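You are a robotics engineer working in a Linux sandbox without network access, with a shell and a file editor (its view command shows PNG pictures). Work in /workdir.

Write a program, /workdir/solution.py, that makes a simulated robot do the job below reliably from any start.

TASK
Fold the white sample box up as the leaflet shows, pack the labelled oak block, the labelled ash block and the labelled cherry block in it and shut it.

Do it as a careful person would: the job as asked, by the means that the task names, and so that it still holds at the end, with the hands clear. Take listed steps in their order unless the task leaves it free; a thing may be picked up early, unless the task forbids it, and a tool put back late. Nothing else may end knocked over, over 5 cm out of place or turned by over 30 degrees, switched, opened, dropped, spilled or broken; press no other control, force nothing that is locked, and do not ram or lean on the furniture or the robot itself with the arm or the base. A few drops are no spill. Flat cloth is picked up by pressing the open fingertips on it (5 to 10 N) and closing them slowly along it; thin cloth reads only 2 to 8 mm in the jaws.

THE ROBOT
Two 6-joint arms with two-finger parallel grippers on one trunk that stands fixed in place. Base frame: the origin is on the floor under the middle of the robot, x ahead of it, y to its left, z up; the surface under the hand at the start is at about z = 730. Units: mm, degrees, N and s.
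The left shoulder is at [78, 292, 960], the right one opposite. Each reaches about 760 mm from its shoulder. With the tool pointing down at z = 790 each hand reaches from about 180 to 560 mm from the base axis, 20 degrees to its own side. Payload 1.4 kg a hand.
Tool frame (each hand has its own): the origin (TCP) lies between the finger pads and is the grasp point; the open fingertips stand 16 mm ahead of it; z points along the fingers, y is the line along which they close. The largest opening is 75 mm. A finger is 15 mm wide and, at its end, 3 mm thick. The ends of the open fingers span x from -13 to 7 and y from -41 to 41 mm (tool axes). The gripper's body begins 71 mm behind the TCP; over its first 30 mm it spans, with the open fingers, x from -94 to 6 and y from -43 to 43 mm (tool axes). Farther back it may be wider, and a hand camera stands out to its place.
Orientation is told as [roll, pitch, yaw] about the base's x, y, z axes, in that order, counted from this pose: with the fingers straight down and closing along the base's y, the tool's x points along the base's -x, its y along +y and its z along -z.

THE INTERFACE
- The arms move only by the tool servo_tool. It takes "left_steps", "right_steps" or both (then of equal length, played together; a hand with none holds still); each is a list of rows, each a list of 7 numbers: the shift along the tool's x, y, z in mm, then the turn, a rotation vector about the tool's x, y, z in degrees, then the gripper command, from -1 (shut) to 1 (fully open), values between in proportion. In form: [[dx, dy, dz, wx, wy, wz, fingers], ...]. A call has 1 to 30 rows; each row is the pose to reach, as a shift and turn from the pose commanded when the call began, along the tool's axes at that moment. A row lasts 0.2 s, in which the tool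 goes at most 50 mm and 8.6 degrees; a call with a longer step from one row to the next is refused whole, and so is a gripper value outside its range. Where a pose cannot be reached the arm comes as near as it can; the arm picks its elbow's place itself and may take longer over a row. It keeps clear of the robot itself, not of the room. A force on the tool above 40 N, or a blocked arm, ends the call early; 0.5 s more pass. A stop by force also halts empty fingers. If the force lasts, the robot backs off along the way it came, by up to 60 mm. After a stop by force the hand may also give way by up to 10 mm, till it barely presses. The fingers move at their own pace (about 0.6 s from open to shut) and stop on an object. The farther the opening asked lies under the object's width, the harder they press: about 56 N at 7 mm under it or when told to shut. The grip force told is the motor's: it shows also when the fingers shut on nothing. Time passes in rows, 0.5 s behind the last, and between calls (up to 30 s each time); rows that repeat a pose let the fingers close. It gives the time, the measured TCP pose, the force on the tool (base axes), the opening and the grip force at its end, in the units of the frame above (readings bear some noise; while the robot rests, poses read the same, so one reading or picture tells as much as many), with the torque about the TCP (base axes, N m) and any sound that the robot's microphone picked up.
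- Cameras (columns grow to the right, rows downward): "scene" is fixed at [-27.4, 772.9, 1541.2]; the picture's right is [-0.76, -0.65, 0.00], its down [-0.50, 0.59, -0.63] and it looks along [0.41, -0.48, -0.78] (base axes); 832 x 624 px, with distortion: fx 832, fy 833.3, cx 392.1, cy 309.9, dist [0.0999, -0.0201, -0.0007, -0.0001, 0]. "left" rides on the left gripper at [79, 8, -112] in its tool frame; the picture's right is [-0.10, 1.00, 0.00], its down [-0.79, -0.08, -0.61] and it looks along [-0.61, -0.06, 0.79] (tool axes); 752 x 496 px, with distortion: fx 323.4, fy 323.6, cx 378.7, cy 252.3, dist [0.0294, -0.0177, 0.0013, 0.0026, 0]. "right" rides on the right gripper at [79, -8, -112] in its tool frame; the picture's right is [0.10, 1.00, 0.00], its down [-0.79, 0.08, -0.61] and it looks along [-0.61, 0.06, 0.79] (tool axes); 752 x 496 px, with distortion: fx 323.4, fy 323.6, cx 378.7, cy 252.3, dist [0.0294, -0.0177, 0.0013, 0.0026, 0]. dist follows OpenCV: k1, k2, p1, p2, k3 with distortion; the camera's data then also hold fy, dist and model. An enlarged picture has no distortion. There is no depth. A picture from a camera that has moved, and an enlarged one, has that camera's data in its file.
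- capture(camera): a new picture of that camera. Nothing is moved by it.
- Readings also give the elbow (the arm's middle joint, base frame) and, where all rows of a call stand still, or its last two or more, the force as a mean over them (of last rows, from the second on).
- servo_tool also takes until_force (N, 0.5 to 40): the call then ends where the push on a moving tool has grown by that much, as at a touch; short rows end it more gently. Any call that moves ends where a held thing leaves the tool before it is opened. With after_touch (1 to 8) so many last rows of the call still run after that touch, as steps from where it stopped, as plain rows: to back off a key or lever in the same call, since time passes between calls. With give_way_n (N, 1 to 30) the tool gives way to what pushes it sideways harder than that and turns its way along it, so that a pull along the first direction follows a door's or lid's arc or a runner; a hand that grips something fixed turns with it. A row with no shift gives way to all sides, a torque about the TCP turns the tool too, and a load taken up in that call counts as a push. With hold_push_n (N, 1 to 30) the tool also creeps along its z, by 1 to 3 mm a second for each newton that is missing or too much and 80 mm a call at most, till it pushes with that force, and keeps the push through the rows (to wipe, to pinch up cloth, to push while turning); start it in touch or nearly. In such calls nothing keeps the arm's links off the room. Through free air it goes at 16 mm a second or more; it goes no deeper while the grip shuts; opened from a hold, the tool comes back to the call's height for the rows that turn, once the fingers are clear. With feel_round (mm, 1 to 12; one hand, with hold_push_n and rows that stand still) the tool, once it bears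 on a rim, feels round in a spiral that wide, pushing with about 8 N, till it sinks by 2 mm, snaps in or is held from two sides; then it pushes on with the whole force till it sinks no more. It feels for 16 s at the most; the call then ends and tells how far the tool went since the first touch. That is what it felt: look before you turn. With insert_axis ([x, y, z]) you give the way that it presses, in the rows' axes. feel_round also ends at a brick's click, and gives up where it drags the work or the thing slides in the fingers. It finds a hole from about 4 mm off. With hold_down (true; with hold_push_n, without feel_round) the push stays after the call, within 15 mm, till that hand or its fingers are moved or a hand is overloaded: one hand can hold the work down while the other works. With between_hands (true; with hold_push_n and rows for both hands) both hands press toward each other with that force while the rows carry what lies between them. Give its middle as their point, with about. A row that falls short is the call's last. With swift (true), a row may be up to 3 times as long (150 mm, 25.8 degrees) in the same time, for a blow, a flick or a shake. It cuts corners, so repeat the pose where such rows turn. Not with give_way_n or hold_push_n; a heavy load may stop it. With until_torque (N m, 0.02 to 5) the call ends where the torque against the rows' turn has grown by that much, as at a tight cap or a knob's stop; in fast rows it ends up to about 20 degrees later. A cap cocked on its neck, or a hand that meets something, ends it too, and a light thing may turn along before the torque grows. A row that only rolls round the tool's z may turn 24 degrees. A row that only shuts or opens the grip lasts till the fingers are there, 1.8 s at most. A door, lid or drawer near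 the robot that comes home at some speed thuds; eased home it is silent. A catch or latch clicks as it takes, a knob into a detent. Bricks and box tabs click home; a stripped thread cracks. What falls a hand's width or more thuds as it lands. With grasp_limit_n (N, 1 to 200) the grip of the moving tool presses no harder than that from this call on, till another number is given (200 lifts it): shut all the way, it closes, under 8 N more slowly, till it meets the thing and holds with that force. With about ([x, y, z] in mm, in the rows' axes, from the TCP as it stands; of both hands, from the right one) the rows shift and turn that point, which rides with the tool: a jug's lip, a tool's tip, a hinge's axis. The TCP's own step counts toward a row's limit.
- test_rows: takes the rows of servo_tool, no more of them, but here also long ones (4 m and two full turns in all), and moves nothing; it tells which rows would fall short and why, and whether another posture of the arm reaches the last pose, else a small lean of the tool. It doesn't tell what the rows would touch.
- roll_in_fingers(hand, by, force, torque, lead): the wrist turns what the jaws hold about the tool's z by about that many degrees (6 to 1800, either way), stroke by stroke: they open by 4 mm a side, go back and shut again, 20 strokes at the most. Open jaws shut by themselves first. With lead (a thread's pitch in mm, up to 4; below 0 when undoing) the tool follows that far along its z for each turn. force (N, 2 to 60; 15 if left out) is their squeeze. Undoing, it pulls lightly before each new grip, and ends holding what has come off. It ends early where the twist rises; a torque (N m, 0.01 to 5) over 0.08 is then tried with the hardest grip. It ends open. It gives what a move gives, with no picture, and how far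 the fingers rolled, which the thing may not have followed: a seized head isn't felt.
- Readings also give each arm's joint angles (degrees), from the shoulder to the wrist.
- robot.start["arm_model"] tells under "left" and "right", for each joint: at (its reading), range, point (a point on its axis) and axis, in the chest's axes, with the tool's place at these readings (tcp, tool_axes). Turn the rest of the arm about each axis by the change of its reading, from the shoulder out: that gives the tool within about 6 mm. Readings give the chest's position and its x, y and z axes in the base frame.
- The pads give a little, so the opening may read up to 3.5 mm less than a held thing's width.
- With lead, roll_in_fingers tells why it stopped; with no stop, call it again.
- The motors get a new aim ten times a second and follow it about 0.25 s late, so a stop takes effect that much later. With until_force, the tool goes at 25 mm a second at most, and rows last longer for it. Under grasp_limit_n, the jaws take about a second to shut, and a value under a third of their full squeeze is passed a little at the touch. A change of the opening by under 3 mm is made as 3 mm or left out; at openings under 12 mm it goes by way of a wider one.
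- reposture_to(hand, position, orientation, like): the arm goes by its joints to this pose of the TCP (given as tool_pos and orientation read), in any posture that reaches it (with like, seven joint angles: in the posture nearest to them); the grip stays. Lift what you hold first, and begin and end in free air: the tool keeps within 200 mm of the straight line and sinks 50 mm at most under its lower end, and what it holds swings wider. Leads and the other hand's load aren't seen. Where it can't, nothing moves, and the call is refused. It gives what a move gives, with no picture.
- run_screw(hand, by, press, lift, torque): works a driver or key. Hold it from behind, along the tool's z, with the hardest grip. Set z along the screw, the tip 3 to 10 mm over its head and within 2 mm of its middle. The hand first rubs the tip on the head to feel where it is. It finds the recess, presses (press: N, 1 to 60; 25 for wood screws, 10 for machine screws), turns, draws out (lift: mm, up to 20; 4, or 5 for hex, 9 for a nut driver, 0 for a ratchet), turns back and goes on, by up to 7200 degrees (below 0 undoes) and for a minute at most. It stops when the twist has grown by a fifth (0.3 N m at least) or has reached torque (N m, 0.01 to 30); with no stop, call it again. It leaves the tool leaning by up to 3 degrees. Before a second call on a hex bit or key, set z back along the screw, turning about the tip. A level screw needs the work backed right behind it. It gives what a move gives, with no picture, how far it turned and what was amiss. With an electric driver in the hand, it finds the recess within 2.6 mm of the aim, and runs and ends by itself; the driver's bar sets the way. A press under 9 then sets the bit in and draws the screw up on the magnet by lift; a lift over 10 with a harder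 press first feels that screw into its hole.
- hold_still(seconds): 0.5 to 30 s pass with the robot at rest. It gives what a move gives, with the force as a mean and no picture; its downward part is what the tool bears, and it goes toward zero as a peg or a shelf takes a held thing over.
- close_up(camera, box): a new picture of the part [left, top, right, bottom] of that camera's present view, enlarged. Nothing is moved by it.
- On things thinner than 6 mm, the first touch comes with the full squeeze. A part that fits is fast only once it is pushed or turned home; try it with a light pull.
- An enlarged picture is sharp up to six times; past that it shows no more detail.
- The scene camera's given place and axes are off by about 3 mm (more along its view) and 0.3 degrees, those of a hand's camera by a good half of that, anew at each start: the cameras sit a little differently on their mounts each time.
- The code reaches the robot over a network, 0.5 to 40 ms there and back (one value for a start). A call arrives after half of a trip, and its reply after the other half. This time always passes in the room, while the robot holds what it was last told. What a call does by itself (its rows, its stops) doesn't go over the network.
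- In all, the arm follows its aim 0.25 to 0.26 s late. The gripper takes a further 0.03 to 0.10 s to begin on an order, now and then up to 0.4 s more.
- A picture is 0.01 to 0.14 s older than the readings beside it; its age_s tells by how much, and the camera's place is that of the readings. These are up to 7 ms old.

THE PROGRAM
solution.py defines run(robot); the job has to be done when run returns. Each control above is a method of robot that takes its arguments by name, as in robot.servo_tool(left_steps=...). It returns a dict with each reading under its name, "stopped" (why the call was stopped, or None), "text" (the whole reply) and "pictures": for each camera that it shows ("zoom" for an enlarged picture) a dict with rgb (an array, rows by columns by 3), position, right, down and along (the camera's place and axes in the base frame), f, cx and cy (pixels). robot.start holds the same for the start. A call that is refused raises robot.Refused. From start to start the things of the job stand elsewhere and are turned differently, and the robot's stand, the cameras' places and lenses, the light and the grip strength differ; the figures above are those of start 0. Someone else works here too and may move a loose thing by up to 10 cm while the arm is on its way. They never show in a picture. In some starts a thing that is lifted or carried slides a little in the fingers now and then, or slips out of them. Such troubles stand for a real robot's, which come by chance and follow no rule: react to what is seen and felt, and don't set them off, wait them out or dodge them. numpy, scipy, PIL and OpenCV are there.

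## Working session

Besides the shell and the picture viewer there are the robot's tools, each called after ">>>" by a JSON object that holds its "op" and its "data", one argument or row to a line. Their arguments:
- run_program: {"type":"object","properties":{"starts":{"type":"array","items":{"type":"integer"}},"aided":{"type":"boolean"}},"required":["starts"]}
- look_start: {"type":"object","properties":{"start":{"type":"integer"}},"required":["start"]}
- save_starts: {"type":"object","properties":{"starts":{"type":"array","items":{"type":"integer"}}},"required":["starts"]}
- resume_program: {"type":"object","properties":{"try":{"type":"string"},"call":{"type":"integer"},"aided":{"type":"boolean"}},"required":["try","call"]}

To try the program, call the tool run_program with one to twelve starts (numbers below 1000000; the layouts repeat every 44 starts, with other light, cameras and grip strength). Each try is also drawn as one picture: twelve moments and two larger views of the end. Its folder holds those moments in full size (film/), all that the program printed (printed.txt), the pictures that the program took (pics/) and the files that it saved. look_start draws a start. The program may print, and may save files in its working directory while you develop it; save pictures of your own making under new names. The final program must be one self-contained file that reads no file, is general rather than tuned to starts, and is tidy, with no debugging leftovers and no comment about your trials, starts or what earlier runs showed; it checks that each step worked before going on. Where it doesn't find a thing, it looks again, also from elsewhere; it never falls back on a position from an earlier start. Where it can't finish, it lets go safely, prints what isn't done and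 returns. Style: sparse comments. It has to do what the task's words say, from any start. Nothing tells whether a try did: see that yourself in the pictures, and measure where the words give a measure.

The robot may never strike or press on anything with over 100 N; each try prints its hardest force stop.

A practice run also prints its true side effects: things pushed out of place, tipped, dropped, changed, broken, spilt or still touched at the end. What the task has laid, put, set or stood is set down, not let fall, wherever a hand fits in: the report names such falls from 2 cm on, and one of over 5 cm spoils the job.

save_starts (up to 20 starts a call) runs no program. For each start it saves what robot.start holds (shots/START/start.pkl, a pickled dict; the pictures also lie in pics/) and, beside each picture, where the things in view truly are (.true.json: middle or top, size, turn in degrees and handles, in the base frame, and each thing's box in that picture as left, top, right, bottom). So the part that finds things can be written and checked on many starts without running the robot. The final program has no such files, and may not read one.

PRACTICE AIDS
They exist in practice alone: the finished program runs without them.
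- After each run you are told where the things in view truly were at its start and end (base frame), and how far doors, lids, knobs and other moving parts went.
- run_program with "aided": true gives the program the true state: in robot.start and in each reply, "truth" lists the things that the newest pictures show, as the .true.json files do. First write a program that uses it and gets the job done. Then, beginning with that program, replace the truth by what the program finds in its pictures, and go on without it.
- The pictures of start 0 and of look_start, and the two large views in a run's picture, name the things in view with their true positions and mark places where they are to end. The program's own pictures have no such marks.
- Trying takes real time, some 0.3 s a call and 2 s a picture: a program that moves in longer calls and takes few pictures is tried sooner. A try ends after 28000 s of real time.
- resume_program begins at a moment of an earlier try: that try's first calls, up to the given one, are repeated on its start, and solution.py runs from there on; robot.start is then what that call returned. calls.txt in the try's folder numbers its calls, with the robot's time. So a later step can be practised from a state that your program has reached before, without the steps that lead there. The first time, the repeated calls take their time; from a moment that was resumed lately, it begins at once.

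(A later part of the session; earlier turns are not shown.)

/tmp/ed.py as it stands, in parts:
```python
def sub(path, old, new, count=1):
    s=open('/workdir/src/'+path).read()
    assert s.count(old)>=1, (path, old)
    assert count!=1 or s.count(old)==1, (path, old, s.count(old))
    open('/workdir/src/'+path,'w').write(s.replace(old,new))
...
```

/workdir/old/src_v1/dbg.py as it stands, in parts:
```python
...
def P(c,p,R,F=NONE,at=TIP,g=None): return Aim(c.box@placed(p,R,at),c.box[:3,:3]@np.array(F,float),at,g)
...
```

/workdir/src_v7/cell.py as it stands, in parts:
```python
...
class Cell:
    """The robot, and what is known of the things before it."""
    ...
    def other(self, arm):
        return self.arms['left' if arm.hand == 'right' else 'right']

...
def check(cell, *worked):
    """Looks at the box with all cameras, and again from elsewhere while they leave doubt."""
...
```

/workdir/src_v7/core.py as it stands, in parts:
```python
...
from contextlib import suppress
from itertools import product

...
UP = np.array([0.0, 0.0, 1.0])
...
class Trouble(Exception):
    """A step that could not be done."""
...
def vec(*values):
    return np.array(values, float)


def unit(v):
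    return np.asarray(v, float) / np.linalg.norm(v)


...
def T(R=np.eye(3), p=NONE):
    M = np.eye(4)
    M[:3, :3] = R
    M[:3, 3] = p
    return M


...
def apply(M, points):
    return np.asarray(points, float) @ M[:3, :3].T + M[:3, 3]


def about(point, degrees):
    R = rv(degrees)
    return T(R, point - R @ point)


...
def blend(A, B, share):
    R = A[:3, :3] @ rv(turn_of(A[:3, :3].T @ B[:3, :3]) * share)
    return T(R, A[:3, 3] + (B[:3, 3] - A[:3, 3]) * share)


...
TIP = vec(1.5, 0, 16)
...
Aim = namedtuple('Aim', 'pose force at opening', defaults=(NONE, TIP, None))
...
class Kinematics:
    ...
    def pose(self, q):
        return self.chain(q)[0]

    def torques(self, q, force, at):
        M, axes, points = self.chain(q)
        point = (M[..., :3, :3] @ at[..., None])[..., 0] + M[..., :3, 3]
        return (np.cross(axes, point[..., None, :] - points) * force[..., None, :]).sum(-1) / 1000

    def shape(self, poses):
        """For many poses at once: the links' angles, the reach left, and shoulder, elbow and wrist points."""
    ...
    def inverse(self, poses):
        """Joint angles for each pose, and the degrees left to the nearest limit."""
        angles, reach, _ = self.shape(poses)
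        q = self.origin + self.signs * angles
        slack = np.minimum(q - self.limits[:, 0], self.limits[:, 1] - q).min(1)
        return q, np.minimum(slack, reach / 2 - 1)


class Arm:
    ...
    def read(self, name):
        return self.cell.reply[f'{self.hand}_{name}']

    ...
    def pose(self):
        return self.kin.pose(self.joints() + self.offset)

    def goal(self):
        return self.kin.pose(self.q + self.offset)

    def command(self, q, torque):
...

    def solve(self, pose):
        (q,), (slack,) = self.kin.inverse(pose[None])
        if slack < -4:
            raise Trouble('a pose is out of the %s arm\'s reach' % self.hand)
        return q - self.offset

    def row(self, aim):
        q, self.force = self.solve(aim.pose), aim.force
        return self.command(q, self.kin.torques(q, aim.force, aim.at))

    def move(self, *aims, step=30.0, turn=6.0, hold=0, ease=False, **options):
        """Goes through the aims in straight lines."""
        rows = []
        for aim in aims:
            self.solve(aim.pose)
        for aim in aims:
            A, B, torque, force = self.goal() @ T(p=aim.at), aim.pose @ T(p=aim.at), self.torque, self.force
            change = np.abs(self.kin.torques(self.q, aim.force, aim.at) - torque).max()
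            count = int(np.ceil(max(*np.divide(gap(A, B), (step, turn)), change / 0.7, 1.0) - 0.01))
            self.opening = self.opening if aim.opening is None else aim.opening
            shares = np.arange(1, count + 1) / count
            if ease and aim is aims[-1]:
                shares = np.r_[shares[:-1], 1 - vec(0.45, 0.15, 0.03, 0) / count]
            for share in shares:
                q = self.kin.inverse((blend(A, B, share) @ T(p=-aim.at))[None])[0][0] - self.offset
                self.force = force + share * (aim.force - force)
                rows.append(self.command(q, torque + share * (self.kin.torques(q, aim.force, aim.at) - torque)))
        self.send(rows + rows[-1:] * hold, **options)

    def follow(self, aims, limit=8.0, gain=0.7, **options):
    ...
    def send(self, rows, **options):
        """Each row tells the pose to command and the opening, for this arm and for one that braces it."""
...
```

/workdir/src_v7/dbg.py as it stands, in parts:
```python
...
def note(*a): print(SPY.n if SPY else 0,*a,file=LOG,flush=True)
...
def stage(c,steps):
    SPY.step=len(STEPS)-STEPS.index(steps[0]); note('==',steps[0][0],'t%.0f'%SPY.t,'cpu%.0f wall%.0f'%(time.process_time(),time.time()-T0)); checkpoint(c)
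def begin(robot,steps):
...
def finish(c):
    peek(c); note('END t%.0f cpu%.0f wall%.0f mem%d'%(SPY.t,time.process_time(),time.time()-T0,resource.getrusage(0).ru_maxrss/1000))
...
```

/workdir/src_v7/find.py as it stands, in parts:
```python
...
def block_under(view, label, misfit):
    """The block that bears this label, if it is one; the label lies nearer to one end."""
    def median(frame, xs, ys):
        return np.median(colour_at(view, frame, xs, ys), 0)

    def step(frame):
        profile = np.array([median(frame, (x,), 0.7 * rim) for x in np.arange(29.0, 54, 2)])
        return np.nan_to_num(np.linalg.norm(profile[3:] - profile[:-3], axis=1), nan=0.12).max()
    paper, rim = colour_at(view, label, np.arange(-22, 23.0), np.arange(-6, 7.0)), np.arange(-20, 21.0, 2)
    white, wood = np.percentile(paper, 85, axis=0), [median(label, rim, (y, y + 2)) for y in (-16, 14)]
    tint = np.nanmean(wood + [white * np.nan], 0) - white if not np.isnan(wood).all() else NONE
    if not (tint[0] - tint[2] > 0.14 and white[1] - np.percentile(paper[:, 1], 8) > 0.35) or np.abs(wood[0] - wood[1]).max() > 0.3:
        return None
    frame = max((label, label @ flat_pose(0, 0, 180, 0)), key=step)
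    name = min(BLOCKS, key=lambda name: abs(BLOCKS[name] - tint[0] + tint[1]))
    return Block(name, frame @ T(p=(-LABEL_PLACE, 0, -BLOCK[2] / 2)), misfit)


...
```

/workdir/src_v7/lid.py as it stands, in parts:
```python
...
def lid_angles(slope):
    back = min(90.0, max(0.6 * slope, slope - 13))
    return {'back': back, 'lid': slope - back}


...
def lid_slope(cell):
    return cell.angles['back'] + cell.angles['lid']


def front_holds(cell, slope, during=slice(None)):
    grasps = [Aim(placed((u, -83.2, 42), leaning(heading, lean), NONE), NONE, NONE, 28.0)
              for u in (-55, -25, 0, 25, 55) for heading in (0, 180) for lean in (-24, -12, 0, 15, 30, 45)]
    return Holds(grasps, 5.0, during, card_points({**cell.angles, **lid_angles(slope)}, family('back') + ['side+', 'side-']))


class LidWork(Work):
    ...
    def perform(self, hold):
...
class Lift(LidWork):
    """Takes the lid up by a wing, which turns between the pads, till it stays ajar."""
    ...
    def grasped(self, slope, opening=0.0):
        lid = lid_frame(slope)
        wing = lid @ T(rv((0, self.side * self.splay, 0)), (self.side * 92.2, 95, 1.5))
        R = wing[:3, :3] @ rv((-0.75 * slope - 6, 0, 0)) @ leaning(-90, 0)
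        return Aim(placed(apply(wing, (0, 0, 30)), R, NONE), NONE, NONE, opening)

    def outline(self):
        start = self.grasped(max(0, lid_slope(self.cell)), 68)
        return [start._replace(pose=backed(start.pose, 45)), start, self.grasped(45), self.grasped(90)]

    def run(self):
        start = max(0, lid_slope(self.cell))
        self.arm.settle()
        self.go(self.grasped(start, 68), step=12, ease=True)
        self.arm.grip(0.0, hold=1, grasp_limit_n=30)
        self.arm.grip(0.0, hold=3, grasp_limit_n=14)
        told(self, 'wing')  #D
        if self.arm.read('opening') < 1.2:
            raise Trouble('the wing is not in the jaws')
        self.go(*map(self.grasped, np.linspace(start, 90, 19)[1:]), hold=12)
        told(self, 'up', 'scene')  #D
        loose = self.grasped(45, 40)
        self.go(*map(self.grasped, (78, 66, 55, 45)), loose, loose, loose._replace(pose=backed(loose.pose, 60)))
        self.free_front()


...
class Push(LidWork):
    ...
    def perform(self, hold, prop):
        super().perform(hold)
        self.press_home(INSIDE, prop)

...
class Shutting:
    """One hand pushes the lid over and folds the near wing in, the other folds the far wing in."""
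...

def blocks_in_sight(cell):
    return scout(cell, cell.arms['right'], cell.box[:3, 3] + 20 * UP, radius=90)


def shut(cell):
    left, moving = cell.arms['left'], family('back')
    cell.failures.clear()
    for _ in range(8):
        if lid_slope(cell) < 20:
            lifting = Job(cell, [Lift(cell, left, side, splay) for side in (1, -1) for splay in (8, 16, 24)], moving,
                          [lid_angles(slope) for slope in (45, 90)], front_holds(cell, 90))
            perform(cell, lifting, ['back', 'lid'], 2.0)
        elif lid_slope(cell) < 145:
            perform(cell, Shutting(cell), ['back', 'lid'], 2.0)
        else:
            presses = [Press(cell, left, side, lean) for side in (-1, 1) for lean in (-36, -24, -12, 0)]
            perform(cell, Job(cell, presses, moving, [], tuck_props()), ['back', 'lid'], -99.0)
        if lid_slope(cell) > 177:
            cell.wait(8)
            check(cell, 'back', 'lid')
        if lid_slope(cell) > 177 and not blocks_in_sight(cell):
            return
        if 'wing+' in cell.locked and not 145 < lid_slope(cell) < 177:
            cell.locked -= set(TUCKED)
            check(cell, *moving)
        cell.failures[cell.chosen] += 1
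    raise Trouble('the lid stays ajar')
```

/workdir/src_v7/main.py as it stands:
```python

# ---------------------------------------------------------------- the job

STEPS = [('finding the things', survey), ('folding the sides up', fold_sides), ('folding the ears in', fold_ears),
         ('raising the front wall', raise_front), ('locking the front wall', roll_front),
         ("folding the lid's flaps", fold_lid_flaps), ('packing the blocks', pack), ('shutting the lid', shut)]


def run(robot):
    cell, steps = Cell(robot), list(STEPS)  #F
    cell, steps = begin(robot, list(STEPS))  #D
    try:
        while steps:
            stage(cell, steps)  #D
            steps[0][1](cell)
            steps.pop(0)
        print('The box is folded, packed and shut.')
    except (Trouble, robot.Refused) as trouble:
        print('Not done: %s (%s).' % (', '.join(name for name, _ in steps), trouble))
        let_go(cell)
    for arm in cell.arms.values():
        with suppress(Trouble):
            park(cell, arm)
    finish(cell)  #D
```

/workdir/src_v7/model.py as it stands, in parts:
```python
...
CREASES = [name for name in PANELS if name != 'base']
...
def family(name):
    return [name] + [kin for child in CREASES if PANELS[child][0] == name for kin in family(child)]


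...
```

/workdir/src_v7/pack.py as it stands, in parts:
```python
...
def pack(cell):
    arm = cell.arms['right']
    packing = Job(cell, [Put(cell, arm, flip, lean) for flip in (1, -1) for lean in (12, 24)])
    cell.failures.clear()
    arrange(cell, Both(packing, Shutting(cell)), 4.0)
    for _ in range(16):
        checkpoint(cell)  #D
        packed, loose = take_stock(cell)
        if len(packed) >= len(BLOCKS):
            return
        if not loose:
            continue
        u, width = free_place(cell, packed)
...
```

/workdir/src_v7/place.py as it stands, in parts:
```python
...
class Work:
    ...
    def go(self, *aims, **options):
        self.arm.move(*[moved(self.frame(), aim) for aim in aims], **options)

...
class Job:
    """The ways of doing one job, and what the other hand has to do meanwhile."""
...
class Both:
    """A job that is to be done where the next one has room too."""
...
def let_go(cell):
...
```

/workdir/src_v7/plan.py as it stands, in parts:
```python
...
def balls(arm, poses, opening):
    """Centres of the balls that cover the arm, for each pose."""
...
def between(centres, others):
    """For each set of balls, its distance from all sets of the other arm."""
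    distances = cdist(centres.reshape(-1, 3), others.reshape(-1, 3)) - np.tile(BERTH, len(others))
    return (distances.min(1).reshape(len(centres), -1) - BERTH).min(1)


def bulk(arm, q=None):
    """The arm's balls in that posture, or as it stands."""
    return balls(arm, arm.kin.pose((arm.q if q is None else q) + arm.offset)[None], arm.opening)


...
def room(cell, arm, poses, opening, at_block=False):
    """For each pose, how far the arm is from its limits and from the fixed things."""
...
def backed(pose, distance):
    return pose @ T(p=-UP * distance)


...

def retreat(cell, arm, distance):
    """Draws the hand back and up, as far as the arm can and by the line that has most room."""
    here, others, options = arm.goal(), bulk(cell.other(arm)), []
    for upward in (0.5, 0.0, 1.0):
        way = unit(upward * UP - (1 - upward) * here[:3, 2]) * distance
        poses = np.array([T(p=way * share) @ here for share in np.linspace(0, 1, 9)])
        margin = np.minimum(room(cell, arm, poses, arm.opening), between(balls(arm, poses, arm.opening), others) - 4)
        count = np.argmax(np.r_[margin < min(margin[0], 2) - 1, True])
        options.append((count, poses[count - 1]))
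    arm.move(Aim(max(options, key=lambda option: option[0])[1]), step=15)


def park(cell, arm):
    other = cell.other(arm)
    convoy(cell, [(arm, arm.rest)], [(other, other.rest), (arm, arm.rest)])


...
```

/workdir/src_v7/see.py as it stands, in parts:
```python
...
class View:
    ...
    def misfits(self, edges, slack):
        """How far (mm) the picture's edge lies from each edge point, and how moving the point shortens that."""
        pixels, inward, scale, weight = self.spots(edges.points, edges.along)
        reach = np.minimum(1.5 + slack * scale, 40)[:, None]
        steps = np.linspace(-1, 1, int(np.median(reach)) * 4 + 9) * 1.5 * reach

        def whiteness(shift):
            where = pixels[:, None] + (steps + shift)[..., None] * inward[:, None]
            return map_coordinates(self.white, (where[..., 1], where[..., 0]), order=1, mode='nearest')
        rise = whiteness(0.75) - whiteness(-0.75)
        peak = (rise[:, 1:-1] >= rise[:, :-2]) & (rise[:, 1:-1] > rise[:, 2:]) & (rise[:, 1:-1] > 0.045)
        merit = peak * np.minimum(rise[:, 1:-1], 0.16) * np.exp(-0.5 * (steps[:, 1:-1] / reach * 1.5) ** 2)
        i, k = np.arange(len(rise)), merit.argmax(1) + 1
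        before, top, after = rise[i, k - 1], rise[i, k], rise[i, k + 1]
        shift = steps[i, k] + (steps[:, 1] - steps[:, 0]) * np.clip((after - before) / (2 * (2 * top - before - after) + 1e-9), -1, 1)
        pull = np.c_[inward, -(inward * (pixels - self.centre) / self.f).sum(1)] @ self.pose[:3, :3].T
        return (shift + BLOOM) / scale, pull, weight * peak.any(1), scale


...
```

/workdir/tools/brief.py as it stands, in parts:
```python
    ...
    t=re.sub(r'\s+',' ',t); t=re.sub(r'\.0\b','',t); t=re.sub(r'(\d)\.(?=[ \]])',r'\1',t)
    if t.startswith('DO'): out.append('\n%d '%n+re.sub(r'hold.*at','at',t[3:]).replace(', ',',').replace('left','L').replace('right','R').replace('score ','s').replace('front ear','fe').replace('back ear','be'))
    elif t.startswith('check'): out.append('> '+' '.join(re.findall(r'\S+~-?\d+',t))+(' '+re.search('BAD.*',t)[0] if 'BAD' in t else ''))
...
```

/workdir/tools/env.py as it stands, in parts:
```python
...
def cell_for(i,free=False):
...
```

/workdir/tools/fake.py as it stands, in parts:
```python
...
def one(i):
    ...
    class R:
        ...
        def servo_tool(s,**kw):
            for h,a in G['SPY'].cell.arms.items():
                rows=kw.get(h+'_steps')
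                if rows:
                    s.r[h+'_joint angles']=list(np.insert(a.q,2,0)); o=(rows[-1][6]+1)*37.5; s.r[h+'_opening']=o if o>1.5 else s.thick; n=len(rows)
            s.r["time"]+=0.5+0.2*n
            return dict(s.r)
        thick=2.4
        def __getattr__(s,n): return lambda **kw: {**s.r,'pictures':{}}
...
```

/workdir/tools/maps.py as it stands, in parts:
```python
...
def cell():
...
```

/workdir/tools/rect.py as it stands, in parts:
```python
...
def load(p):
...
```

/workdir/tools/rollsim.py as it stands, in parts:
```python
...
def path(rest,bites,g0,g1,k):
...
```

```bash
cd /workdir; cat > tools/calls.py <<'E'
# calls.py run first last hand : pose, force and joints per call
import pickle,sys,numpy as np
np.set_printoptions(suppress=True,precision=1,linewidth=220)
L=pickle.load(open(f'/workdir/runs/{sys.argv[1]}/log.pkl','rb')); h=sys.argv[4]
for i in range(int(sys.argv[2])-1,int(sys.argv[3])):
    r=L[i]
    if h+'_opening' in r: print(i+1,r['kind'][:6],np.round(r[h+'_tool_pos']),np.round(r[h+'_orientation']),'F',np.round(r[h+'_force']),'q',np.round(np.delete(r[h+'_joint angles'],2)),'lead',np.round(r['arms'][h]['sent'][:3,3]-r[h+'_tool_pos']),'g',r[h+'_opening'],(r.get('stopped') or '')[11:75])
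E
python3 tools/calls.py 090_start26 692 708 left; echo; python3 tools/calls.py 090_start8 784 796 left;  echo; python3 tools/calls.py 090_start20 790 799 left; python3 - <<'E'
import sys; sys.path.insert(0,'/workdir/tools')
import pickle
s=pickle.load(open('/workdir/runs/090_start14/ck.pkl','rb'))['start']
print(s['arm_model']['right']['range'])
E
cat tools/env.py
```

```text
692 repost [341. 247. 786.] [ 3.  4. 19.] F [-4.  1. -1.] q [  7.  31. 114.  41.  91.  26.] lead [ 4. -1.  5.] g 31.1 
693 servo_ [485. 146. 826.] [20. 16. 89.] F [-10.   2.   1.] q [ 8. 66. 45. 88. 73. 92.] lead [-4. -1. -8.] g 0.0 
694 hold_s [485. 147. 825.] [20. 15. 89.] F [1. 0. 2.] q [ 8. 66. 45. 88. 73. 92.] lead [-5. -2. -7.] g 0.0 
697 servo_ [485. 147. 825.] [20. 15. 89.] F [ 1. -1.  2.] q [ 8. 66. 45. 88. 73. 92.] lead [-4. -2. -7.] g 0.0 
699 servo_ [493. 154. 811.] [19. 16. 90.] F [-3. -0.  2.] q [ 7. 68. 44. 86. 73. 92.] lead [-0.  1. -8.] g 0.0 
700 servo_ [488. 155. 804.] [20. 15. 90.] F [-2. -0.  1.] q [ 7. 68. 45. 85. 73. 92.] lead [-3.  1. -7.] g 0.0 
701 servo_ [489. 154. 806.] [20. 15. 90.] F [-1. -0. -2.] q [ 7. 69. 44. 86. 73. 92.] lead [ 4.  1. 12.] g 0.0 
702 servo_ [485. 161. 783.] [21. 13. 90.] F [10. -0. -0.] q [ 7. 70. 47. 83. 75. 92.] lead [ -4.  34. -97.] g 0.0 row 19 (left hand): the force on the tool passed its limit at 60
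704 servo_ [487. 162. 782.] [21. 13. 90.] F [ 4. -1. -2.] q [ 7. 70. 47. 83. 76. 92.] lead [-2. -1.  2.] g 0.0 
705 servo_ [470. 161. 796.] [25. 13. 91.] F [-2.  1.  6.] q [ 7. 69. 47. 88. 75. 92.] lead [ 15.  -0. -12.] g 74.3 
706 servo_ [487. 161. 829.] [19. 13. 90.] F [ 2.  0. -2.] q [ 7. 65. 46. 88. 76. 92.] lead [ 1. -0. 18.] g 75.0 
707 servo_ [487. 161. 829.] [19. 13. 90.] F [ 2.  0. -1.] q [ 7. 65. 46. 88. 76. 92.] lead [ 1. -0. 18.] g 75.0 
708 servo_ [487. 161. 829.] [19. 13. 90.] F [ 3.  0. -1.] q [ 7. 65. 46. 88. 76. 92.] lead [ 1.  0. 18.] g 75.0 

785 servo_ [338. 482. 759.] [ -6.   2. -60.] F [-4. -2.  2.] q [-25.  37. 111.  39.  92. -84.] lead [ 3. -1. -4.] g 74.0 
786 servo_ [333. 480. 756.] [ -7.   2. -60.] F [0. 0. 2.] q [-25.  37. 111.  39.  92. -84.] lead [-3. -0. -3.] g 74.0 
787 servo_ [337. 483. 757.] [ -7.   3. -60.] F [-3. -0.  1.] q [-25.  38. 111.  39.  92. -84.] lead [ 2.  1. -0.] g 74.0 
788 servo_ [333. 480. 748.] [ -7.   2. -60.] F [-1. -1. 16.] q [-25.  39. 112.  37.  92. -84.] lead [ -7. -12. -25.] g 73.3 
789 servo_ [334. 480. 748.] [ -7.   2. -60.] F [-9. -4. 14.] q [-25.  39. 111.  38.  92. -84.] lead [  6.  -6. -22.] g 73.3 
790 servo_ [336. 480. 747.] [ -6.   2. -60.] F [3. 2. 8.] q [-25.  38. 112.  36.  92. -84.] lead [  4.  -8. -14.] g 65.5 
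791 servo_ [344. 485. 764.] [-10.   2. -60.] F [ 5.  3. -2.] q [-25.  40. 104.  46.  91. -84.] lead [ 1. -0.  3.] g 14.4 
792 servo_ [340. 483. 772.] [-11.   2. -60.] F [1. 0. 5.] q [-25.  39. 104.  49.  91. -84.] lead [-13.  -6.  10.] g 7.0 row 2 (left hand): the force on the tool passed its limit at 40 
794 servo_ [339. 483. 774.] [-12.   2. -60.] F [ 0. -1.  5.] q [-25.  39. 104.  49.  91. -84.] lead [2. 2. 2.] g 5.9 
795 servo_ [345. 486. 771.] [ -9.   2. -60.] F [2. 0. 0.] q [-25.  39. 104.  47.  91. -84.] lead [-4. -1.  5.] g 74.7 
796 servo_ [347. 488. 838.] [ -9.   2. -59.] F [-0. -2. -2.] q [-25.  31.  99.  60.  91. -84.] lead [-0.  1. 15.] g 74.7 

790 servo_ [288. 490. 762.] [-6.  2. 92.] F [-1. -4.  1.] q [-49.  29. 124.  24.  85.  43.] lead [ 0. -0. -1.] g 72.2 
791 servo_ [282. 484. 760.] [-5.  2. 92.] F [2. 0. 1.] q [-49.  29. 125.  24.  85.  43.] lead [-1. -2. -2.] g 72.2 
792 servo_ [283. 486. 751.] [-5.  2. 92.] F [ 1. -2. 16.] q [-49.  30. 125.  22.  85.  44.] lead [-14.  -4. -20.] g 72.0 
793 servo_ [283. 486. 751.] [-4.  2. 92.] F [-3. -2. 12.] q [-48.  31. 124.  24.  86.  44.] lead [-18.  -2. -18.] g 72.2 
794 servo_ [285. 486. 751.] [-4.  2. 92.] F [-4. -1. 13.] q [-48.  31. 124.  24.  86.  44.] lead [-14.  -4. -18.] g 65.1 
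795 servo_ [278. 489. 766.] [-8.  2. 91.] F [-0.  1.  1.] q [-51.  27. 127.  22.  83.  41.] lead [3. 4. 7.] g 16.4 row 20 (left hand): the held thing left the tool; the commanded 
796 servo_ [284. 491. 773.] [-10.   1.  91.] F [-0. -0.  3.] q [-51.  26. 127.  22.  82.  41.] lead [-3.  1.  0.] g 13.2 row 4 (left hand): the force on the tool passed its limit at 40 
798 servo_ [284. 491. 773.] [-9.  1. 92.] F [ 1.  3. -0.] q [-50.  26. 127.  23.  82.  42.] lead [2. 1. 2.] g 13.2 
799 servo_ [284. 491. 772.] [-9.  1. 92.] F [-1.  0.  1.] q [-50.  26. 127.  23.  82.  42.] lead [2. 2. 2.] g 75.0 
[[-148.0, 173.0], [-88.0, 118.0], [0.0, 0.0], [2.0, 175.0], [-88.0, 88.0], [2.0, 178.0], [-118.0, 118.0]]
# offline planning helpers: exec(open('tools/env.py').read()); c=cell_for(layout)
import pickle,os,sys,time
os.chdir('/tmp'); exec(open('/workdir/solution.py').read()); LOG=sys.stdout; LAY=pickle.load(open('/workdir/layouts.pkl','rb'))
def cell_for(i,free=False):
    class R: start=pickle.load(open(f'/workdir/shots/{i}/start.pkl','rb'))
    c=Cell(R()); L=LAY[i]; E=L['edge']; c.box=L['box']; c.table_edge=E[0,3]+(E[1,3]-150)*np.tan(np.radians(yaw_of(E)))
    c.obstacles={} if free else {'leaflet':leaflet_block(L['leaflet']),'board':(L['board'],vec(-70,-125,-12),vec(70,125,30))}
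    return c
```

```bash
cd /workdir; cat tools/blockset.py; cat > /tmp/e1.py <<'E'
exec(open('/workdir/tools/ed.py').read())
sub('find.py',"""    if not (tint[0] - tint[2] > 0.14 and white[1] - np.percentile(paper[:, 1], 8) > 0.35) or np.abs(wood[0] - wood[1]).max() > 0.3:
        return None
""","""    lettered, unlike = white[1] - np.percentile(paper[:, 1], 8) > 0.35, wood[0] - wood[1]
    if not (lettered and tint[0] - tint[2] > 0.14) or np.ptp(unlike) > 0.2 or np.abs(unlike).max() > 0.8:
        return None
""")
sub('see.py',"int(np.median(reach)) * 4 + 9","int(np.median(np.r_[reach[:, 0], 2])) * 4 + 9")
sub('core.py',"from itertools import product","from itertools import product, takewhile")
sub('core.py',"""    def solve(self, pose):
        (q,), (slack,) = self.kin.inverse(pose[None])
        if slack < -4:
            raise Trouble('a pose is out of the %s arm\\'s reach' % self.hand)
        return q - self.offset

    def row(self, aim):
        q, self.force = self.solve(aim.pose), aim.force
        return self.command(q, self.kin.torques(q, aim.force, aim.at))

    def move(self, *aims, step=30.0, turn=6.0, hold=0, ease=False, **options):
        \"\"\"Goes through the aims in straight lines.\"\"\"
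        rows = []
        for aim in aims:
            self.solve(aim.pose)
        for aim in aims:
""","""    def reaches(self, aim):
        return self.kin.inverse(aim.pose[None])[1][0] > -4

    def solve(self, pose):
        return self.kin.inverse(pose[None])[0][0] - self.offset

    def row(self, aim):
        q, self.force = self.solve(aim.pose), aim.force
        return self.command(q, self.kin.torques(q, aim.force, aim.at))

    def move(self, *aims, step=30.0, turn=6.0, hold=0, ease=False, **options):
        \"\"\"Goes through the aims in straight lines, as far as the arm reaches.\"\"\"
        rows, reached = [], list(takewhile(self.reaches, aims))
        for aim in reached:
""")
sub('core.py',"""                q = self.kin.inverse((blend(A, B, share) @ T(p=-aim.at))[None])[0][0] - self.offset
""","""                q = self.solve(blend(A, B, share) @ T(p=-aim.at))
""")
sub('core.py',"""        self.send(rows + rows[-1:] * hold, **options)
""","""        if rows:
            self.send(rows + rows[-1:] * hold, **options)
        if len(reached) < len(aims):
            raise Trouble('a pose is out of the %s arm\\'s reach' % self.hand)
""")
between('plan.py','def retreat(','def park(','''def retreat(cell, arm, distance):
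    """Draws the hand back and up, by the line that has most room; it leans on the way if it must."""
    here, others, options = arm.goal(), bulk(cell.other(arm)), []
    across = unit(np.cross(here[:3, 3] - arm.kin.points[0], UP))
    for lean, upward in product((0, 20, -20), (0.5, 0.0, 1.0)):
        way = unit(upward * UP - (1 - upward) * here[:3, 2]) * distance
        poses = np.array([T(p=way * share) @ about(apply(here, TIP), across * lean * share) @ here for share in np.linspace(0, 1, 9)])
        margin = np.minimum(room(cell, arm, poses, arm.opening), between(balls(arm, poses, arm.opening), others) - 4)
        count = np.argmax(np.r_[margin < min(margin[0], 2) - 1, True])
        options.append((count - abs(lean) / 15, poses[count - 1]))
    arm.move(Aim(max(options, key=lambda option: option[0])[1]), step=15)


''')
sub('lid.py',"""        start = self.grasped(max(0, lid_slope(self.cell)), 68)
        return [start._replace(pose=backed(start.pose, 45)), start, self.grasped(45), self.grasped(90)]
""","""        start, end = self.grasped(max(0, lid_slope(self.cell)), 68), self.grasped(45, 40)
        return [start._replace(pose=backed(start.pose, 45)), start, end, self.grasped(90), end._replace(pose=backed(end.pose, 30))]
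""")
sub('lid.py',"""        self.go(*map(self.grasped, (78, 66, 55, 45)), loose, loose, loose._replace(pose=backed(loose.pose, 60)))
""","""        self.go(*map(self.grasped, (78, 66, 55, 45)), loose, loose)
        retreat(self.cell, self.arm, 60)
""")
E
python3 /tmp/e1.py; grep -n "\.solve(\|\.row(" src/*.py | grep -v linalg
```

```text
# offline: rebuilds the views in which blocks were looked for: exec(...); for run,p,cell,view,truth in block_views('085')
import glob,json,types
exec(open('/workdir/tools/env.py').read())
from PIL import Image
def block_views(RUN,most=99):
    for d in sorted(glob.glob(f'/workdir/runs/{RUN}_start*')):
        L=pickle.load(open(d+'/log.pkl','rb')); st=pickle.load(open(d+'/ck.pkl','rb'))['start']
        fs=sorted((f for f in glob.glob(d+'/pics/*.png') if not f.split('/')[-1].startswith('000')),key=lambda f:int(f.split('/')[-1].split('_')[0]))
        ps=sorted({int(m) for m in re.findall(r'blocks p(\d+)',open(d+'/log.txt').read())})[:most]
        c=Cell(types.SimpleNamespace(start=st)); last=None; blocks={}
        for r in L:
            if 'left_opening' in r and not r['kind'].startswith(('capture','close')): last=r
            if r['kind'].startswith(('capture','close')):
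                for t in r.get('truth') or []:
                    if 'block' in t['name']: blocks[t['name'][9:-6]]=t
            if r['kind']=='capture right' and r['pic'] in ps:
                c.reply=last; c.mount_errors=r['mount']
                for h,a in c.arms.items(): a.offset=r['arms'][h]['offset']
                f=fs[r['pic']-1]; P=json.load(open(f[:-3]+'json')); P['rgb']=np.array(Image.open(f).convert('RGB'))
                yield d.split('/')[-1],r['pic'],c,View(c,'right',P),dict(blocks)
src/core.py:260:        q, self.force = self.solve(aim.pose), aim.force
src/core.py:275:                q = self.solve(blend(A, B, share) @ T(p=-aim.at))
src/lid.py:150:        self.arm.send([{**self.row(self.behind(slope, own, squeeze, tilt=tilt)), **self.poke.row(self.poke.beside(slope, other, squeeze))}
src/lid.py:188:        self.arm.send([{**self.row(self.atop(slope, 4)), **guide.row(propping(slope, 0))}
src/place.py:43:        return self.arm.row(moved(self.frame(), aim))
```

```bash
cd /workdir; cat tools/fakepack.py; cat tools/fakes.sh; for d in runs/090_start*; do echo $d $(grep -h "DO \(Put\|Lift\|Push\|Press\)" $d/log.txt | sed 's/hold.*at/at/; s/left//; s/right//; s/DO //; s/score /s/' | cut -d' ' -f2- | tr -s ' ' | tr '\n' ';' | sed 's/\.0//g') "|" $(grep -h " pack \| shift\|relay" $d/log.txt | awk '{print $2=="pack" ? $5 $6 : $2}' | tr '\n' ' '); done
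```

```text
# dry run of the packing and shutting alone, from a box at a typical place
import sys; src=open('/workdir/tools/fake.py').read()
src=src.replace("G['STEPS'][0]=('find',survey)","""G['STEPS'][0]=('find',survey); del G['STEPS'][1:6]
    def ready(c): c.angles.update({**G['LATCHED'],'back ear+':85.,'back ear-':85.,'wing+':60.,'wing-':60.,'tuck':99.}); c.locked.update(G['LATCHED'])
    G['STEPS'].insert(1,('ready',ready))""")
exec(src)
#!/bin/bash
# offline dry run of the given layouts on two CPUs
cd /workdir; export OMP_NUM_THREADS=1 OPENBLAS_NUM_THREADS=1; L=("$@"); A=(); B=(); for i in "${!L[@]}"; do (( i % 2 )) && B+=(${L[$i]}) || A+=(${L[$i]}); done
python3 tools/fake.py ${A[@]} > /tmp/fa.txt 2>&1 & python3 tools/fake.py ${B[@]} > /tmp/fb.txt 2>&1; wait
cat /tmp/fa.txt /tmp/fb.txt | sed 's/The box is folded.*/OK/; s/Not done: \([a-z]* [a-z]* [a-z]*\).*(/\1 (/' | sort -n | tr '\n' ';'
runs/090_start11 Put [1, 24] s17 at [407. 104. -18.];Lift [-1, 8] s2 at [407. 104. -18.];Push [-1, -36] s23 at [409. 100. -18.]; | cherry29 ash26 ash29 ash33 oak-12 relay shift oak45
runs/090_start14 Put [1, 24] s18 at [376. 103. -18.];Lift [1, 8] s10 at [376. 103. -18.];Push [-1, -24] s18 at [378. 107. -19.];Press [-1, -24] s24 at [381. 91. -15.]; | ash38 cherry40 oak15 oak17 oak24
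runs/090_start16 Put [1, 24] s24 at [372. 77. -18.];Lift [1, 8] s4 at [373. 76. -18.]; | oak38 ash26 cherry-61 relay shift cherry19
runs/090_start17 Put [1, 24] s23 at [423. 53. -18.];Lift [-1, 8] s20 at [418. 53. -19.];Push [-1, -36] s23 at [417. 50. -18.]; | cherry35 ash13 oak-60 relay shift oak3
runs/090_start20 Put [1, 24] s19 at [360. 127. -9.];Lift [1, 8] s18 at [360. 127. -9.];Push [-1, -36] s21 at [361. 125. -9.]; | oak36 ash38 cherry39
runs/090_start26 Put [1, 24] s19 at [407. 76. -17.];Lift [-1, 16] s17 at [410. 73. -16.];Push [-1, -24] s18 at [410. 72. -16.]; | oak23 ash31 cherry37 cherry38
runs/090_start28 Put [1, 24] s19 at [358. 86. -12.]; | ash38 cherry40 oak-4 relay oak-4 relay oak-4 relay oak-4 relay oak-2 relay oak-4 relay oak-3 relay oak-2 relay oak-4 relay oak-2 relay oak-2 relay oak-2 relay oak-2 relay
runs/090_start33 Put [1, 24] s22 at [376. 128. -18.];Lift [-1, 8] s19 at [374. 105. -9.];Push [-1, -36] s10 at [375. 108. -9.]; | oak35 ash38 cherry38
runs/090_start40 Put [1, 24] s23 at [416. 74. -18.];Lift [-1, 8] s10 at [412. 75. -19.];Push [-1, -24] s23 at [411. 71. -19.]; | oak38 ash31 cherry13
runs/090_start41 Put [1, 24] s24 at [403. 76. -18.];Lift [-1, 8] s13 at [401. 75. -18.];Push [-1, -36] s24 at [400. 72. -18.]; | oak38 ash17 cherry-68 relay shift cherry-1 relay shift cherry39
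runs/090_start5 Put [1, 24] s24 at [409. 76. -18.];Lift [-1, 8] s15 at [408. 75. -18.];Push [-1, -36] s24 at [408. 73. -17.]; | oak38 ash14 cherry-72 relay shift cherry4 cherry14
runs/090_start8 Put [1, 24] s16 at [359. 153. -17.];Lift [1, 8] s11 at [361. 151. -17.];Push [-1, -36] s20 at [359. 149. -17.]; | cherry29 ash30 ash26 oak-12 relay oak42
```

```bash
cd /workdir; cat > /tmp/e2.py <<'E'
exec(open('/workdir/tools/ed.py').read())
sub('lid.py',"""def blocks_in_sight(cell):""","""def lifting(cell):
    lifts = [Lift(cell, cell.arms['left'], side, splay) for side in (1, -1) for splay in (8, 16, 24)]
    return Job(cell, lifts, family('back'), [lid_angles(slope) for slope in (45, 90)], front_holds(cell, 90))


def blocks_in_sight(cell):""")
sub('lid.py',"""            lifting = Job(cell, [Lift(cell, left, side, splay) for side in (1, -1) for splay in (8, 16, 24)], moving,
                          [lid_angles(slope) for slope in (45, 90)], front_holds(cell, 90))
            perform(cell, lifting, ['back', 'lid'], 2.0)
""","""            perform(cell, lifting(cell), ['back', 'lid'], 3.0)
""")
sub('pack.py',"Both(packing, Shutting(cell)), 4.0)","Both(packing, Both(lifting(cell), Shutting(cell))), 6.0)")
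between('main.py','def run(robot):',None,'''def recover(cell):
    """After a step has failed: hands off, and a fresh look at the whole box."""
    let_go(cell)
    for arm in cell.arms.values():
        with suppress(Trouble):
            park(cell, arm)
    if cell.table_edge:
        cell.failures.clear()
        with suppress(Trouble):
            check(cell, *[name for name in CREASES if name not in cell.locked | {'top'}])


def run(robot):
    cell, steps, setbacks = Cell(robot), list(STEPS), []  #F
    cell, steps, setbacks = *begin(robot, list(STEPS)), []  #D
    while steps and len(setbacks) < 3:
        try:
            stage(cell, steps)  #D
            steps[0][1](cell)
            steps.pop(0)
        except (Trouble, robot.Refused, ValueError) as trouble:
            note('SETBACK', traceback.format_exc()[-900:])  #D
            setbacks.append(trouble)
            recover(cell)
    for arm in cell.arms.values():
        with suppress(Trouble):
            park(cell, arm)
    if steps:
        print('Not done: %s (%s).' % (', '.join(name for name, _ in steps), setbacks[-1]))
    else:
        print('The box is folded, packed and shut.')
    finish(cell)  #D
''')
E
python3 /tmp/e2.py; tools/mk.sh; python3 - <<'E'
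exec(open('/workdir/tools/env.py').read())
c=cell_for(14); a=c.arms['right']
for e in (25,29,31,33,36,40,45):
    q=vec(16,74,e,68,55,-88); P=a.kin.pose(q); print(e,a.kin.shape(P[None])[1],a.kin.shape(P[None])[0][0,2],a.kin.inverse(P[None])[1])
print(a.kin.lengths)
E
grep -n "'heard'" src/*.py; cat src/model.py | head -60
```

```text
25 [2.4] 11.142197321334349 [0.2]
29 [4.5] 15.163400420955497 [1.3]
31 [5.8] 17.17030284578419 [1.9]
33 [7.2] 19.17577191735015 [2.6]
36 [9.6] 22.182138356440987 [3.8]
40 [13.4] 26.18837851693212 [5.7]
45 [19.] 31.193957404839356 [8.5]
[264.  252.2  74. ]
src/cell.py:23:        self.heard += self.reply.get('heard') or ''
src/dbg.py:23:            if r.get('stopped') or r.get('heard'): note('  !!',(r.get('stopped') or '')[:75],r.get('heard') or '')

# ---------------------------------------------------------------- the blank
# Box axes: u across the box, v from its front toward the lid, w up from the table.

CARD = 3.0


def mirrored(points):
    return points + [(-u, v) for u, v in points[::-1]]


def make_panels():
    """name: (parent, point on the crease, crease axis, outline, outline edges that are creases)"""
    panels = {
        'base': (None, None, None, mirrored([(96.5, -86.5), (96.5, 86.5)]), range(4)),
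        'front': ('base', (0, -86.5), (-1, 0), mirrored([(97.5, -134.7), (97.5, -86.5)]), (1, 3)),
        'top': ('front', (0, -134.7), (-1, 0), mirrored([(93.2, -141.4), (93.2, -134.7)]), (1, 3)),
        'inner': ('top', (0, -141.4), (-1, 0),
                  mirrored([(35.0, -186.0), (37.0, -189.2), (68.2, -189.2), (70.2, -186.0), (90.3, -186.0),
                            (93.0, -141.4)]), (5,)),
        'back': ('base', (0, 86.5), (1, 0), mirrored([(96.2, 86.5), (96.2, 134.7)]), (1, 3)),
        'lid': ('back', (0, 134.7), (1, 0), mirrored([(92.2, 134.7), (92.2, 297.2)]), range(4)),
        'tuck': ('lid', (0, 297.2), (1, 0), mirrored([(86.7, 297.2), (75.3, 336.3)]), (3,)),
    }
    for tag, s in (('+', 1), ('-', -1)):
        def half(points):
            return [(s * u, v) for u, v in points]
        panels['side' + tag] = ('base', (s * 96.5, 0), (0, -s),
                                half([(96.5, -83.2), (143.5, -83.2), (143.5, 83.2), (96.5, 83.2)]), (0, 2, 3))
        panels['front ear' + tag] = ('side' + tag, (0, -83.2), (-1, 0),
                                     half([(99.6, -83.2), (99.6, -142.2), (131.8, -142.2), (141.8, -122.0),
                                           (141.8, -83.2)]), (4,))
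        panels['back ear' + tag] = ('side' + tag, (0, 83.2), (1, 0),
                                    half([(99.6, 83.2), (99.6, 138.3), (132.0, 138.3), (141.8, 118.3),
                                          (141.8, 83.2)]), (4,))
        panels['wing' + tag] = ('lid', (s * 92.2, 0), (0, -s),
                                half([(92.2, 140.7), (99.5, 142.0), (107.0, 147.3), (115.3, 156.5),
                                      (123.5, 169.3), (131.7, 185.3), (131.7, 274.5), (92.2, 290.2)]), (7,))
    return panels


PANELS = make_panels()
CREASES = [name for name in PANELS if name != 'base']
SLOTS = [[(s * 34.4, -77.2), (s * 70.8, -77.2), (s * 70.8, -81.7), (s * 34.4, -81.7)] for s in (1, -1)]


def family(name):
    return [name] + [kin for child in CREASES if PANELS[child][0] == name for kin in family(child)]


def panel_frames(angles):
    """For each panel, the motion that takes its place in the flat blank to its folded place."""
    frames = {'base': np.eye(4)}
    for name in CREASES:
        parent, point, axis = PANELS[name][:3]
        p = np.array([*point, CARD / 2])
        R = rv(np.array([*axis, 0.0]) * angles.get(name, 0.0))
        frames[name] = frames[parent] @ T(R, p - R @ p)
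    return frames
```

```bash
cd /workdir; python3 - <<'E'
import pickle,glob,numpy as np,re
np.set_printoptions(suppress=True,precision=0,linewidth=200)
for d in sorted(glob.glob('runs/08[5-9]_start*')+glob.glob('runs/090_start*')):
    try: L=pickle.load(open(d+'/log.pkl','rb'))
    except Exception: continue
    last={}
    for r in L:
        for t in r.get('truth') or []:
            if 'block' in t['name'] or 'board' in t['name'] or 'leaflet' in t['name']:
                c=np.array(t['centre']); n=t['name']
                if n in last and np.linalg.norm(c-last[n][0])>15 and c[2]<760 and last[n][0][2]<760 and abs(c[2]-742)>1.5:
                    print(d[5:],r['n'],n,last[n][0],'->',c,round(last[n][1]),round(t['yaw']))
                last[n]=c,t['yaw']
E
```

```text
085_start3 474 labelled oak block [250. -31. 751.] -> [275. -61. 751.] 180 171
085_start3 474 labelled ash block [ 250. -111.  751.] -> [ 263. -140.  751.] 180 171
085_start3 474 labelled cherry block [ 250. -191.  751.] -> [ 251. -219.  751.] 180 171
085_start3 486 order board [ 250. -111.  736.] -> [ 263. -143.  736.] 180 170
089_start14 1000 labelled oak block [567. -90. 751.] -> [541. -98. 751.] 105 104
089_start16 959 order board [ 561. -277.  736.] -> [ 545. -279.  736.] -83 -83
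089_start16 978 labelled cherry block [ 628. -269.  751.] -> [ 561. -276.  751.] -83 -84
089_start16 1039 labelled ash block [362. 113. 742.] -> [350. 100. 754.] 70 76
089_start16 1039 labelled cherry block [414.  98. 742.] -> [403.  90. 752.] 71 77
089_start34 907 labelled cherry block [ 605. -161.  751.] -> [ 540. -161.  751.] -92 -94
089_start41 825 labelled cherry block [ 660. -110.  751.] -> [ 655. -132.  751.] -61 -64
089_start41 825 order board [ 590. -148.  736.] -> [ 582. -167.  736.] -61 -64
089_start41 889 labelled cherry block [ 635. -136.  751.] -> [ 606. -135.  751.] -64 -63
089_start41 889 order board [ 561. -171.  736.] -> [ 534. -172.  736.] -64 -63
089_start41 907 labelled cherry block [ 607. -135.  751.] -> [ 544. -165.  751.] -63 -62
089_start5 781 labelled oak block [ 520. -283.  751.] -> [ 515. -256.  751.] -100 -102
089_start5 888 labelled cherry block [ 676. -312.  751.] -> [ 662. -301.  751.] -100 -100
089_start5 888 order board [ 597. -298.  736.] -> [ 582. -286.  736.] -100 -100
089_start5 907 labelled cherry block [ 662. -301.  751.] -> [ 646. -299.  751.] -100 -101
089_start5 907 order board [ 582. -286.  736.] -> [ 566. -283.  736.] -100 -101
089_start5 944 labelled cherry block [ 635. -303.  751.] -> [ 619. -302.  751.] -102 -103
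089_start5 944 order board [ 554. -286.  736.] -> [ 537. -284.  736.] -102 -103
089_start5 962 labelled cherry block [ 619. -302.  751.] -> [ 550. -289.  751.] -103 -102
089_start5 1019 labelled ash block [369. 103. 742.] -> [356.  91. 754.] -108 -103
089_start5 1019 labelled cherry block [415.  76. 742.] -> [404.  68. 752.] -108 -102
090_start11 1025 labelled oak block [ 292. -133.  751.] -> [ 356. -181.  751.] -157 -158
090_start16 951 labelled cherry block [ 652. -266.  751.] -> [ 579. -237.  751.] -83 -85
090_start16 1019 labelled ash block [324.  91. 742.] -> [286. 162. 751.] 70 99
090_start16 1025 labelled ash block [287. 162. 752.] -> [270. 255. 694.] 100 66
090_start16 1031 labelled oak block [293. 181. 726.] -> [253. 223. 739.] 66 74
090_start16 1031 labelled ash block [270. 256. 693.] -> [177. 253. 718.] 66 74
090_start16 1031 labelled cherry block [280. 216. 706.] -> [215. 238. 729.] -114 -106
090_start16 1032 labelled cherry block [215. 238. 729.] -> [274. 197. 754.] -106 -73
090_start17 1045 labelled oak block [ 742. -149.  751.] -> [ 702. -164.  751.] 66 58
090_start17 1045 order board [ 669. -116.  736.] -> [ 638. -125.  736.] 66 58
090_start26 1198 labelled cherry block [ 619. -228.  751.] -> [ 649. -151.  751.] 159 159
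090_start41 903 labelled cherry block [ 660. -110.  751.] -> [ 617. -178.  751.] -61 -63
090_start41 925 labelled cherry block [ 617. -178.  751.] -> [ 556. -208.  751.] -63 -63
090_start5 850 labelled cherry block [ 676. -312.  751.] -> [ 614. -259.  751.] -101 -101
```

```bash
cd /workdir; grep -n -A22 "pack 2 1 oak -60" runs/090_start17/log.txt | cut -c1-200; python3 tools/calls.py 090_start17 1026 1046 right; python3 - <<'E'
import pickle,numpy as np
L=pickle.load(open('runs/090_start17/log.pkl','rb'))
for r in L[900:1075]:
    s=[(t['name'][9:12],np.round(t['centre']).tolist(),round(t['yaw'])) for t in r.get('truth') or [] if 'oak' in t['name'] or 'board' in t['name']]
    if s and r['kind'].startswith('cap'): print(r['n'],r['pic'],s)
E
```

```text
326:1037 pack 2 1 oak -60 u 6 [ 0.7  0.  -0.7] [-32.2   0.    9.4]
327-1037   relay -99 False
328-1037   shift [-83.  -8.   0.]
329-1037    drag [ 0.7  0.1 -0.7] 16.0 [-32.   0.   9.]
330-1040   blocks p299 oak oak [-18.9 -16.3   0. ] 0 m5 ;
331-1044    touch right -1.2 -9.0
332-1051 check p302 t1733 sup 771 0.82 err [-6.9 -2.  -1. ]  |  BAD be-:98/92
333-1051 -- ck
334-1054   blocks p303 ash ash [-2.9 -9.9 -1.5] -1 m3 ; cherry cherry [ -4.9 -10.7  -1.5] -1 m4 ;
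335-1057   blocks p304 oak oak [-10.4 -17.4   0. ] 0 m3 ;
336-1057 pack 2 1 oak 3 u 6 [ 0.7  0.  -0.7] [-32.2   0.    9.4]
337-1061   blocks p305 oak oak [-12.3 -23.4   0. ] 0 m4 ;
338-1068    touch right -0.9 -9.0
339-1070    held 41.2 37.0
340-1074    peek p306 
341-1086 check p309 t1787 sup 756 0.82 err [-7.  -2.1 -1. ]  |  BAD be-:98/92
342-1086 -- ck
343-1089   blocks p310 ash ash [-0.5 -7.  -1.5] -2 m3 ; cherry cherry [-1.7 -8.1 -1.5] -1 m3 ; oak oak [-0.8 -7.8 -1.5] -1 m3 ;
344-1089 == shutting the lid t1792 cpu112 wall2081
345-1089 -- ck
346-1089 -- ck
347-1089 DO Lift  left [-1.0, 8.0] score 20 hold [ 55.  -83.2] [ 0.  0. -1.] -5.0 at [418.  53. -19.]
348-1094   glance p312 [-1.7 -4.5  0.1] sup 65 0.89
1026 servo_ [362.  53. 837.] [ -2. -53.  76.] F [ 1.  1. -5.] q [ 43.  26. 123. -17.  66. -21.] lead [3. 3. 9.] g 49.3 
1027 servo_ [323.  87. 950.] [ 28. -23. -17.] F [-1. -2. -3.] q [ 55.  17.  98.  30. 100.  63.] lead [ 2.  1. 11.] g 49.3 
1028 hold_s [323.  87. 950.] [ 28. -23. -17.] F [ 1. -2. -2.] q [ 55.  17.  98.  30. 100.  62.] lead [ 2.  1. 10.] g 49.3 
1032 servo_ [ 442. -104.  978.] [  2.  41. -85.] F [-9.  1. -2.] q [ 8. 27. 87. 61. 49. 95.] lead [ 3. -1. -1.] g 49.3 
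1033 hold_s [ 443. -104.  979.] [  2.  41. -84.] F [-6.  0. -1.] q [ 8. 27. 87. 61. 50. 95.] lead [ 2. -0. -1.] g 49.3 
1035 servo_ [ 584. -236. 1015.] [ 22.  35. -86.] F [-14.   4.  -4.] q [-8. 43. 53. 65. 54. 92.] lead [ 1. -4. -8.] g 49.3 
1036 hold_s [ 584. -236. 1015.] [ 22.  35. -86.] F [-9.  2. -3.] q [-8. 43. 53. 65. 54. 92.] lead [ 1. -4. -8.] g 49.3 
1038 servo_ [ 726. -184.  843.] [  2. -51.   6.] F [-4. -1.  1.] q [10. 69. 40. 20. 91.  3.] lead [ -1.   0. -15.] g 16.5 
1039 hold_s [ 726. -184.  844.] [  2. -51.   6.] F [ 0. -0.  2.] q [10. 69. 40. 20. 91.  3.] lead [ -1.  -0. -15.] g 16.5 
1041 servo_ [ 714. -184.  790.] [  2. -49.   6.] F [ 2. -1.  1.] q [10. 70. 49. 12. 91.  2.] lead [-2.  2. -6.] g 16.5 
1042 servo_ [ 716. -181.  801.] [  2. -49.   7.] F [ 5.  0. -2.] q [10. 70. 48. 13. 91.  2.] lead [ 2.  2. 14.] g 16.5 
1043 servo_ [ 711. -182.  791.] [  1. -49.   7.] F [ 1. -0. -2.] q [10. 70. 50. 11. 91.  2.] lead [ 4.  3. 14.] g 16.5 
1044 servo_ [ 711. -182.  784.] [  1. -49.   8.] F [-12.  -3.   8.] q [10. 71. 50. 11. 91.  2.] lead [-33.  -5. -55.] g 16.5 
1045 servo_ [ 613. -196.  768.] [  1. -45.   7.] F [ 6. -0.  1.] q [11. 51. 91. -7. 92.  3.] lead [-29.  -2. -25.] g 16.5 
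1046 servo_ [ 628. -192.  819.] [  1. -49.   7.] F [ 2.  0. -4.] q [11. 46. 90. -5. 92.  3.] lead [ 4.  3. 15.] g 16.5 
906 266 [('oak', [742.0, -149.0, 751.0], 66)]
912 267 [('oak', [742.0, -149.0, 751.0], 66)]
913 268 [('oak', [742.0, -149.0, 751.0], 66)]
919 270 [('oak', [742.0, -149.0, 751.0], 66)]
920 271 [('oak', [742.0, -149.0, 751.0], 66)]
927 272 [('oak', [742.0, -149.0, 751.0], 66)]
928 273 [('oak', [742.0, -149.0, 751.0], 66)]
935 274 [('oak', [742.0, -149.0, 751.0], 66)]
941 275 [('oak', [742.0, -149.0, 751.0], 66)]
942 276 [('oak', [742.0, -149.0, 751.0], 66)]
948 279 [('oak', [742.0, -149.0, 751.0], 66)]
959 280 [('oak', [742.0, -149.0, 751.0], 66)]
960 281 [('oak', [742.0, -149.0, 751.0], 66)]
964 283 [('oak', [742.0, -149.0, 751.0], 66)]
967 284 [('oak', [742.0, -149.0, 751.0], 66), ('rd', [669.0, -116.0, 736.0], 66)]
971 285 [('oak', [742.0, -149.0, 751.0], 66), ('rd', [669.0, -116.0, 736.0], 66)]
983 286 [('oak', [742.0, -149.0, 751.0], 66)]
994 287 [('oak', [742.0, -149.0, 751.0], 66)]
995 288 [('oak', [742.0, -149.0, 751.0], 66)]
999 290 [('oak', [742.0, -149.0, 751.0], 66)]
1002 291 [('oak', [742.0, -149.0, 751.0], 66), ('rd', [669.0, -116.0, 736.0], 66)]
1006 292 [('oak', [742.0, -149.0, 751.0], 66), ('rd', [669.0, -116.0, 736.0], 66)]
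1019 293 [('oak', [742.0, -149.0, 751.0], 66)]
1029 294 [('oak', [742.0, -149.0, 751.0], 66)]
1030 295 [('oak', [742.0, -149.0, 751.0], 66)]
1034 297 [('oak', [742.0, -149.0, 751.0], 66)]
1037 298 [('oak', [742.0, -149.0, 751.0], 66), ('rd', [669.0, -116.0, 736.0], 66)]
1040 299 [('oak', [742.0, -149.0, 751.0], 66), ('rd', [669.0, -116.0, 736.0], 66)]
1049 300 [('oak', [702.0, -164.0, 751.0], 58)]
1050 301 [('oak', [702.0, -164.0, 751.0], 58)]
1054 303 [('oak', [702.0, -164.0, 751.0], 58)]
1057 304 [('oak', [702.0, -164.0, 751.0], 58), ('rd', [638.0, -125.0, 736.0], 58)]
1061 305 [('oak', [702.0, -164.0, 751.0], 58), ('rd', [638.0, -125.0, 736.0], 58)]
1074 306 [('oak', [431.0, 64.0, 798.0], 72)]
```

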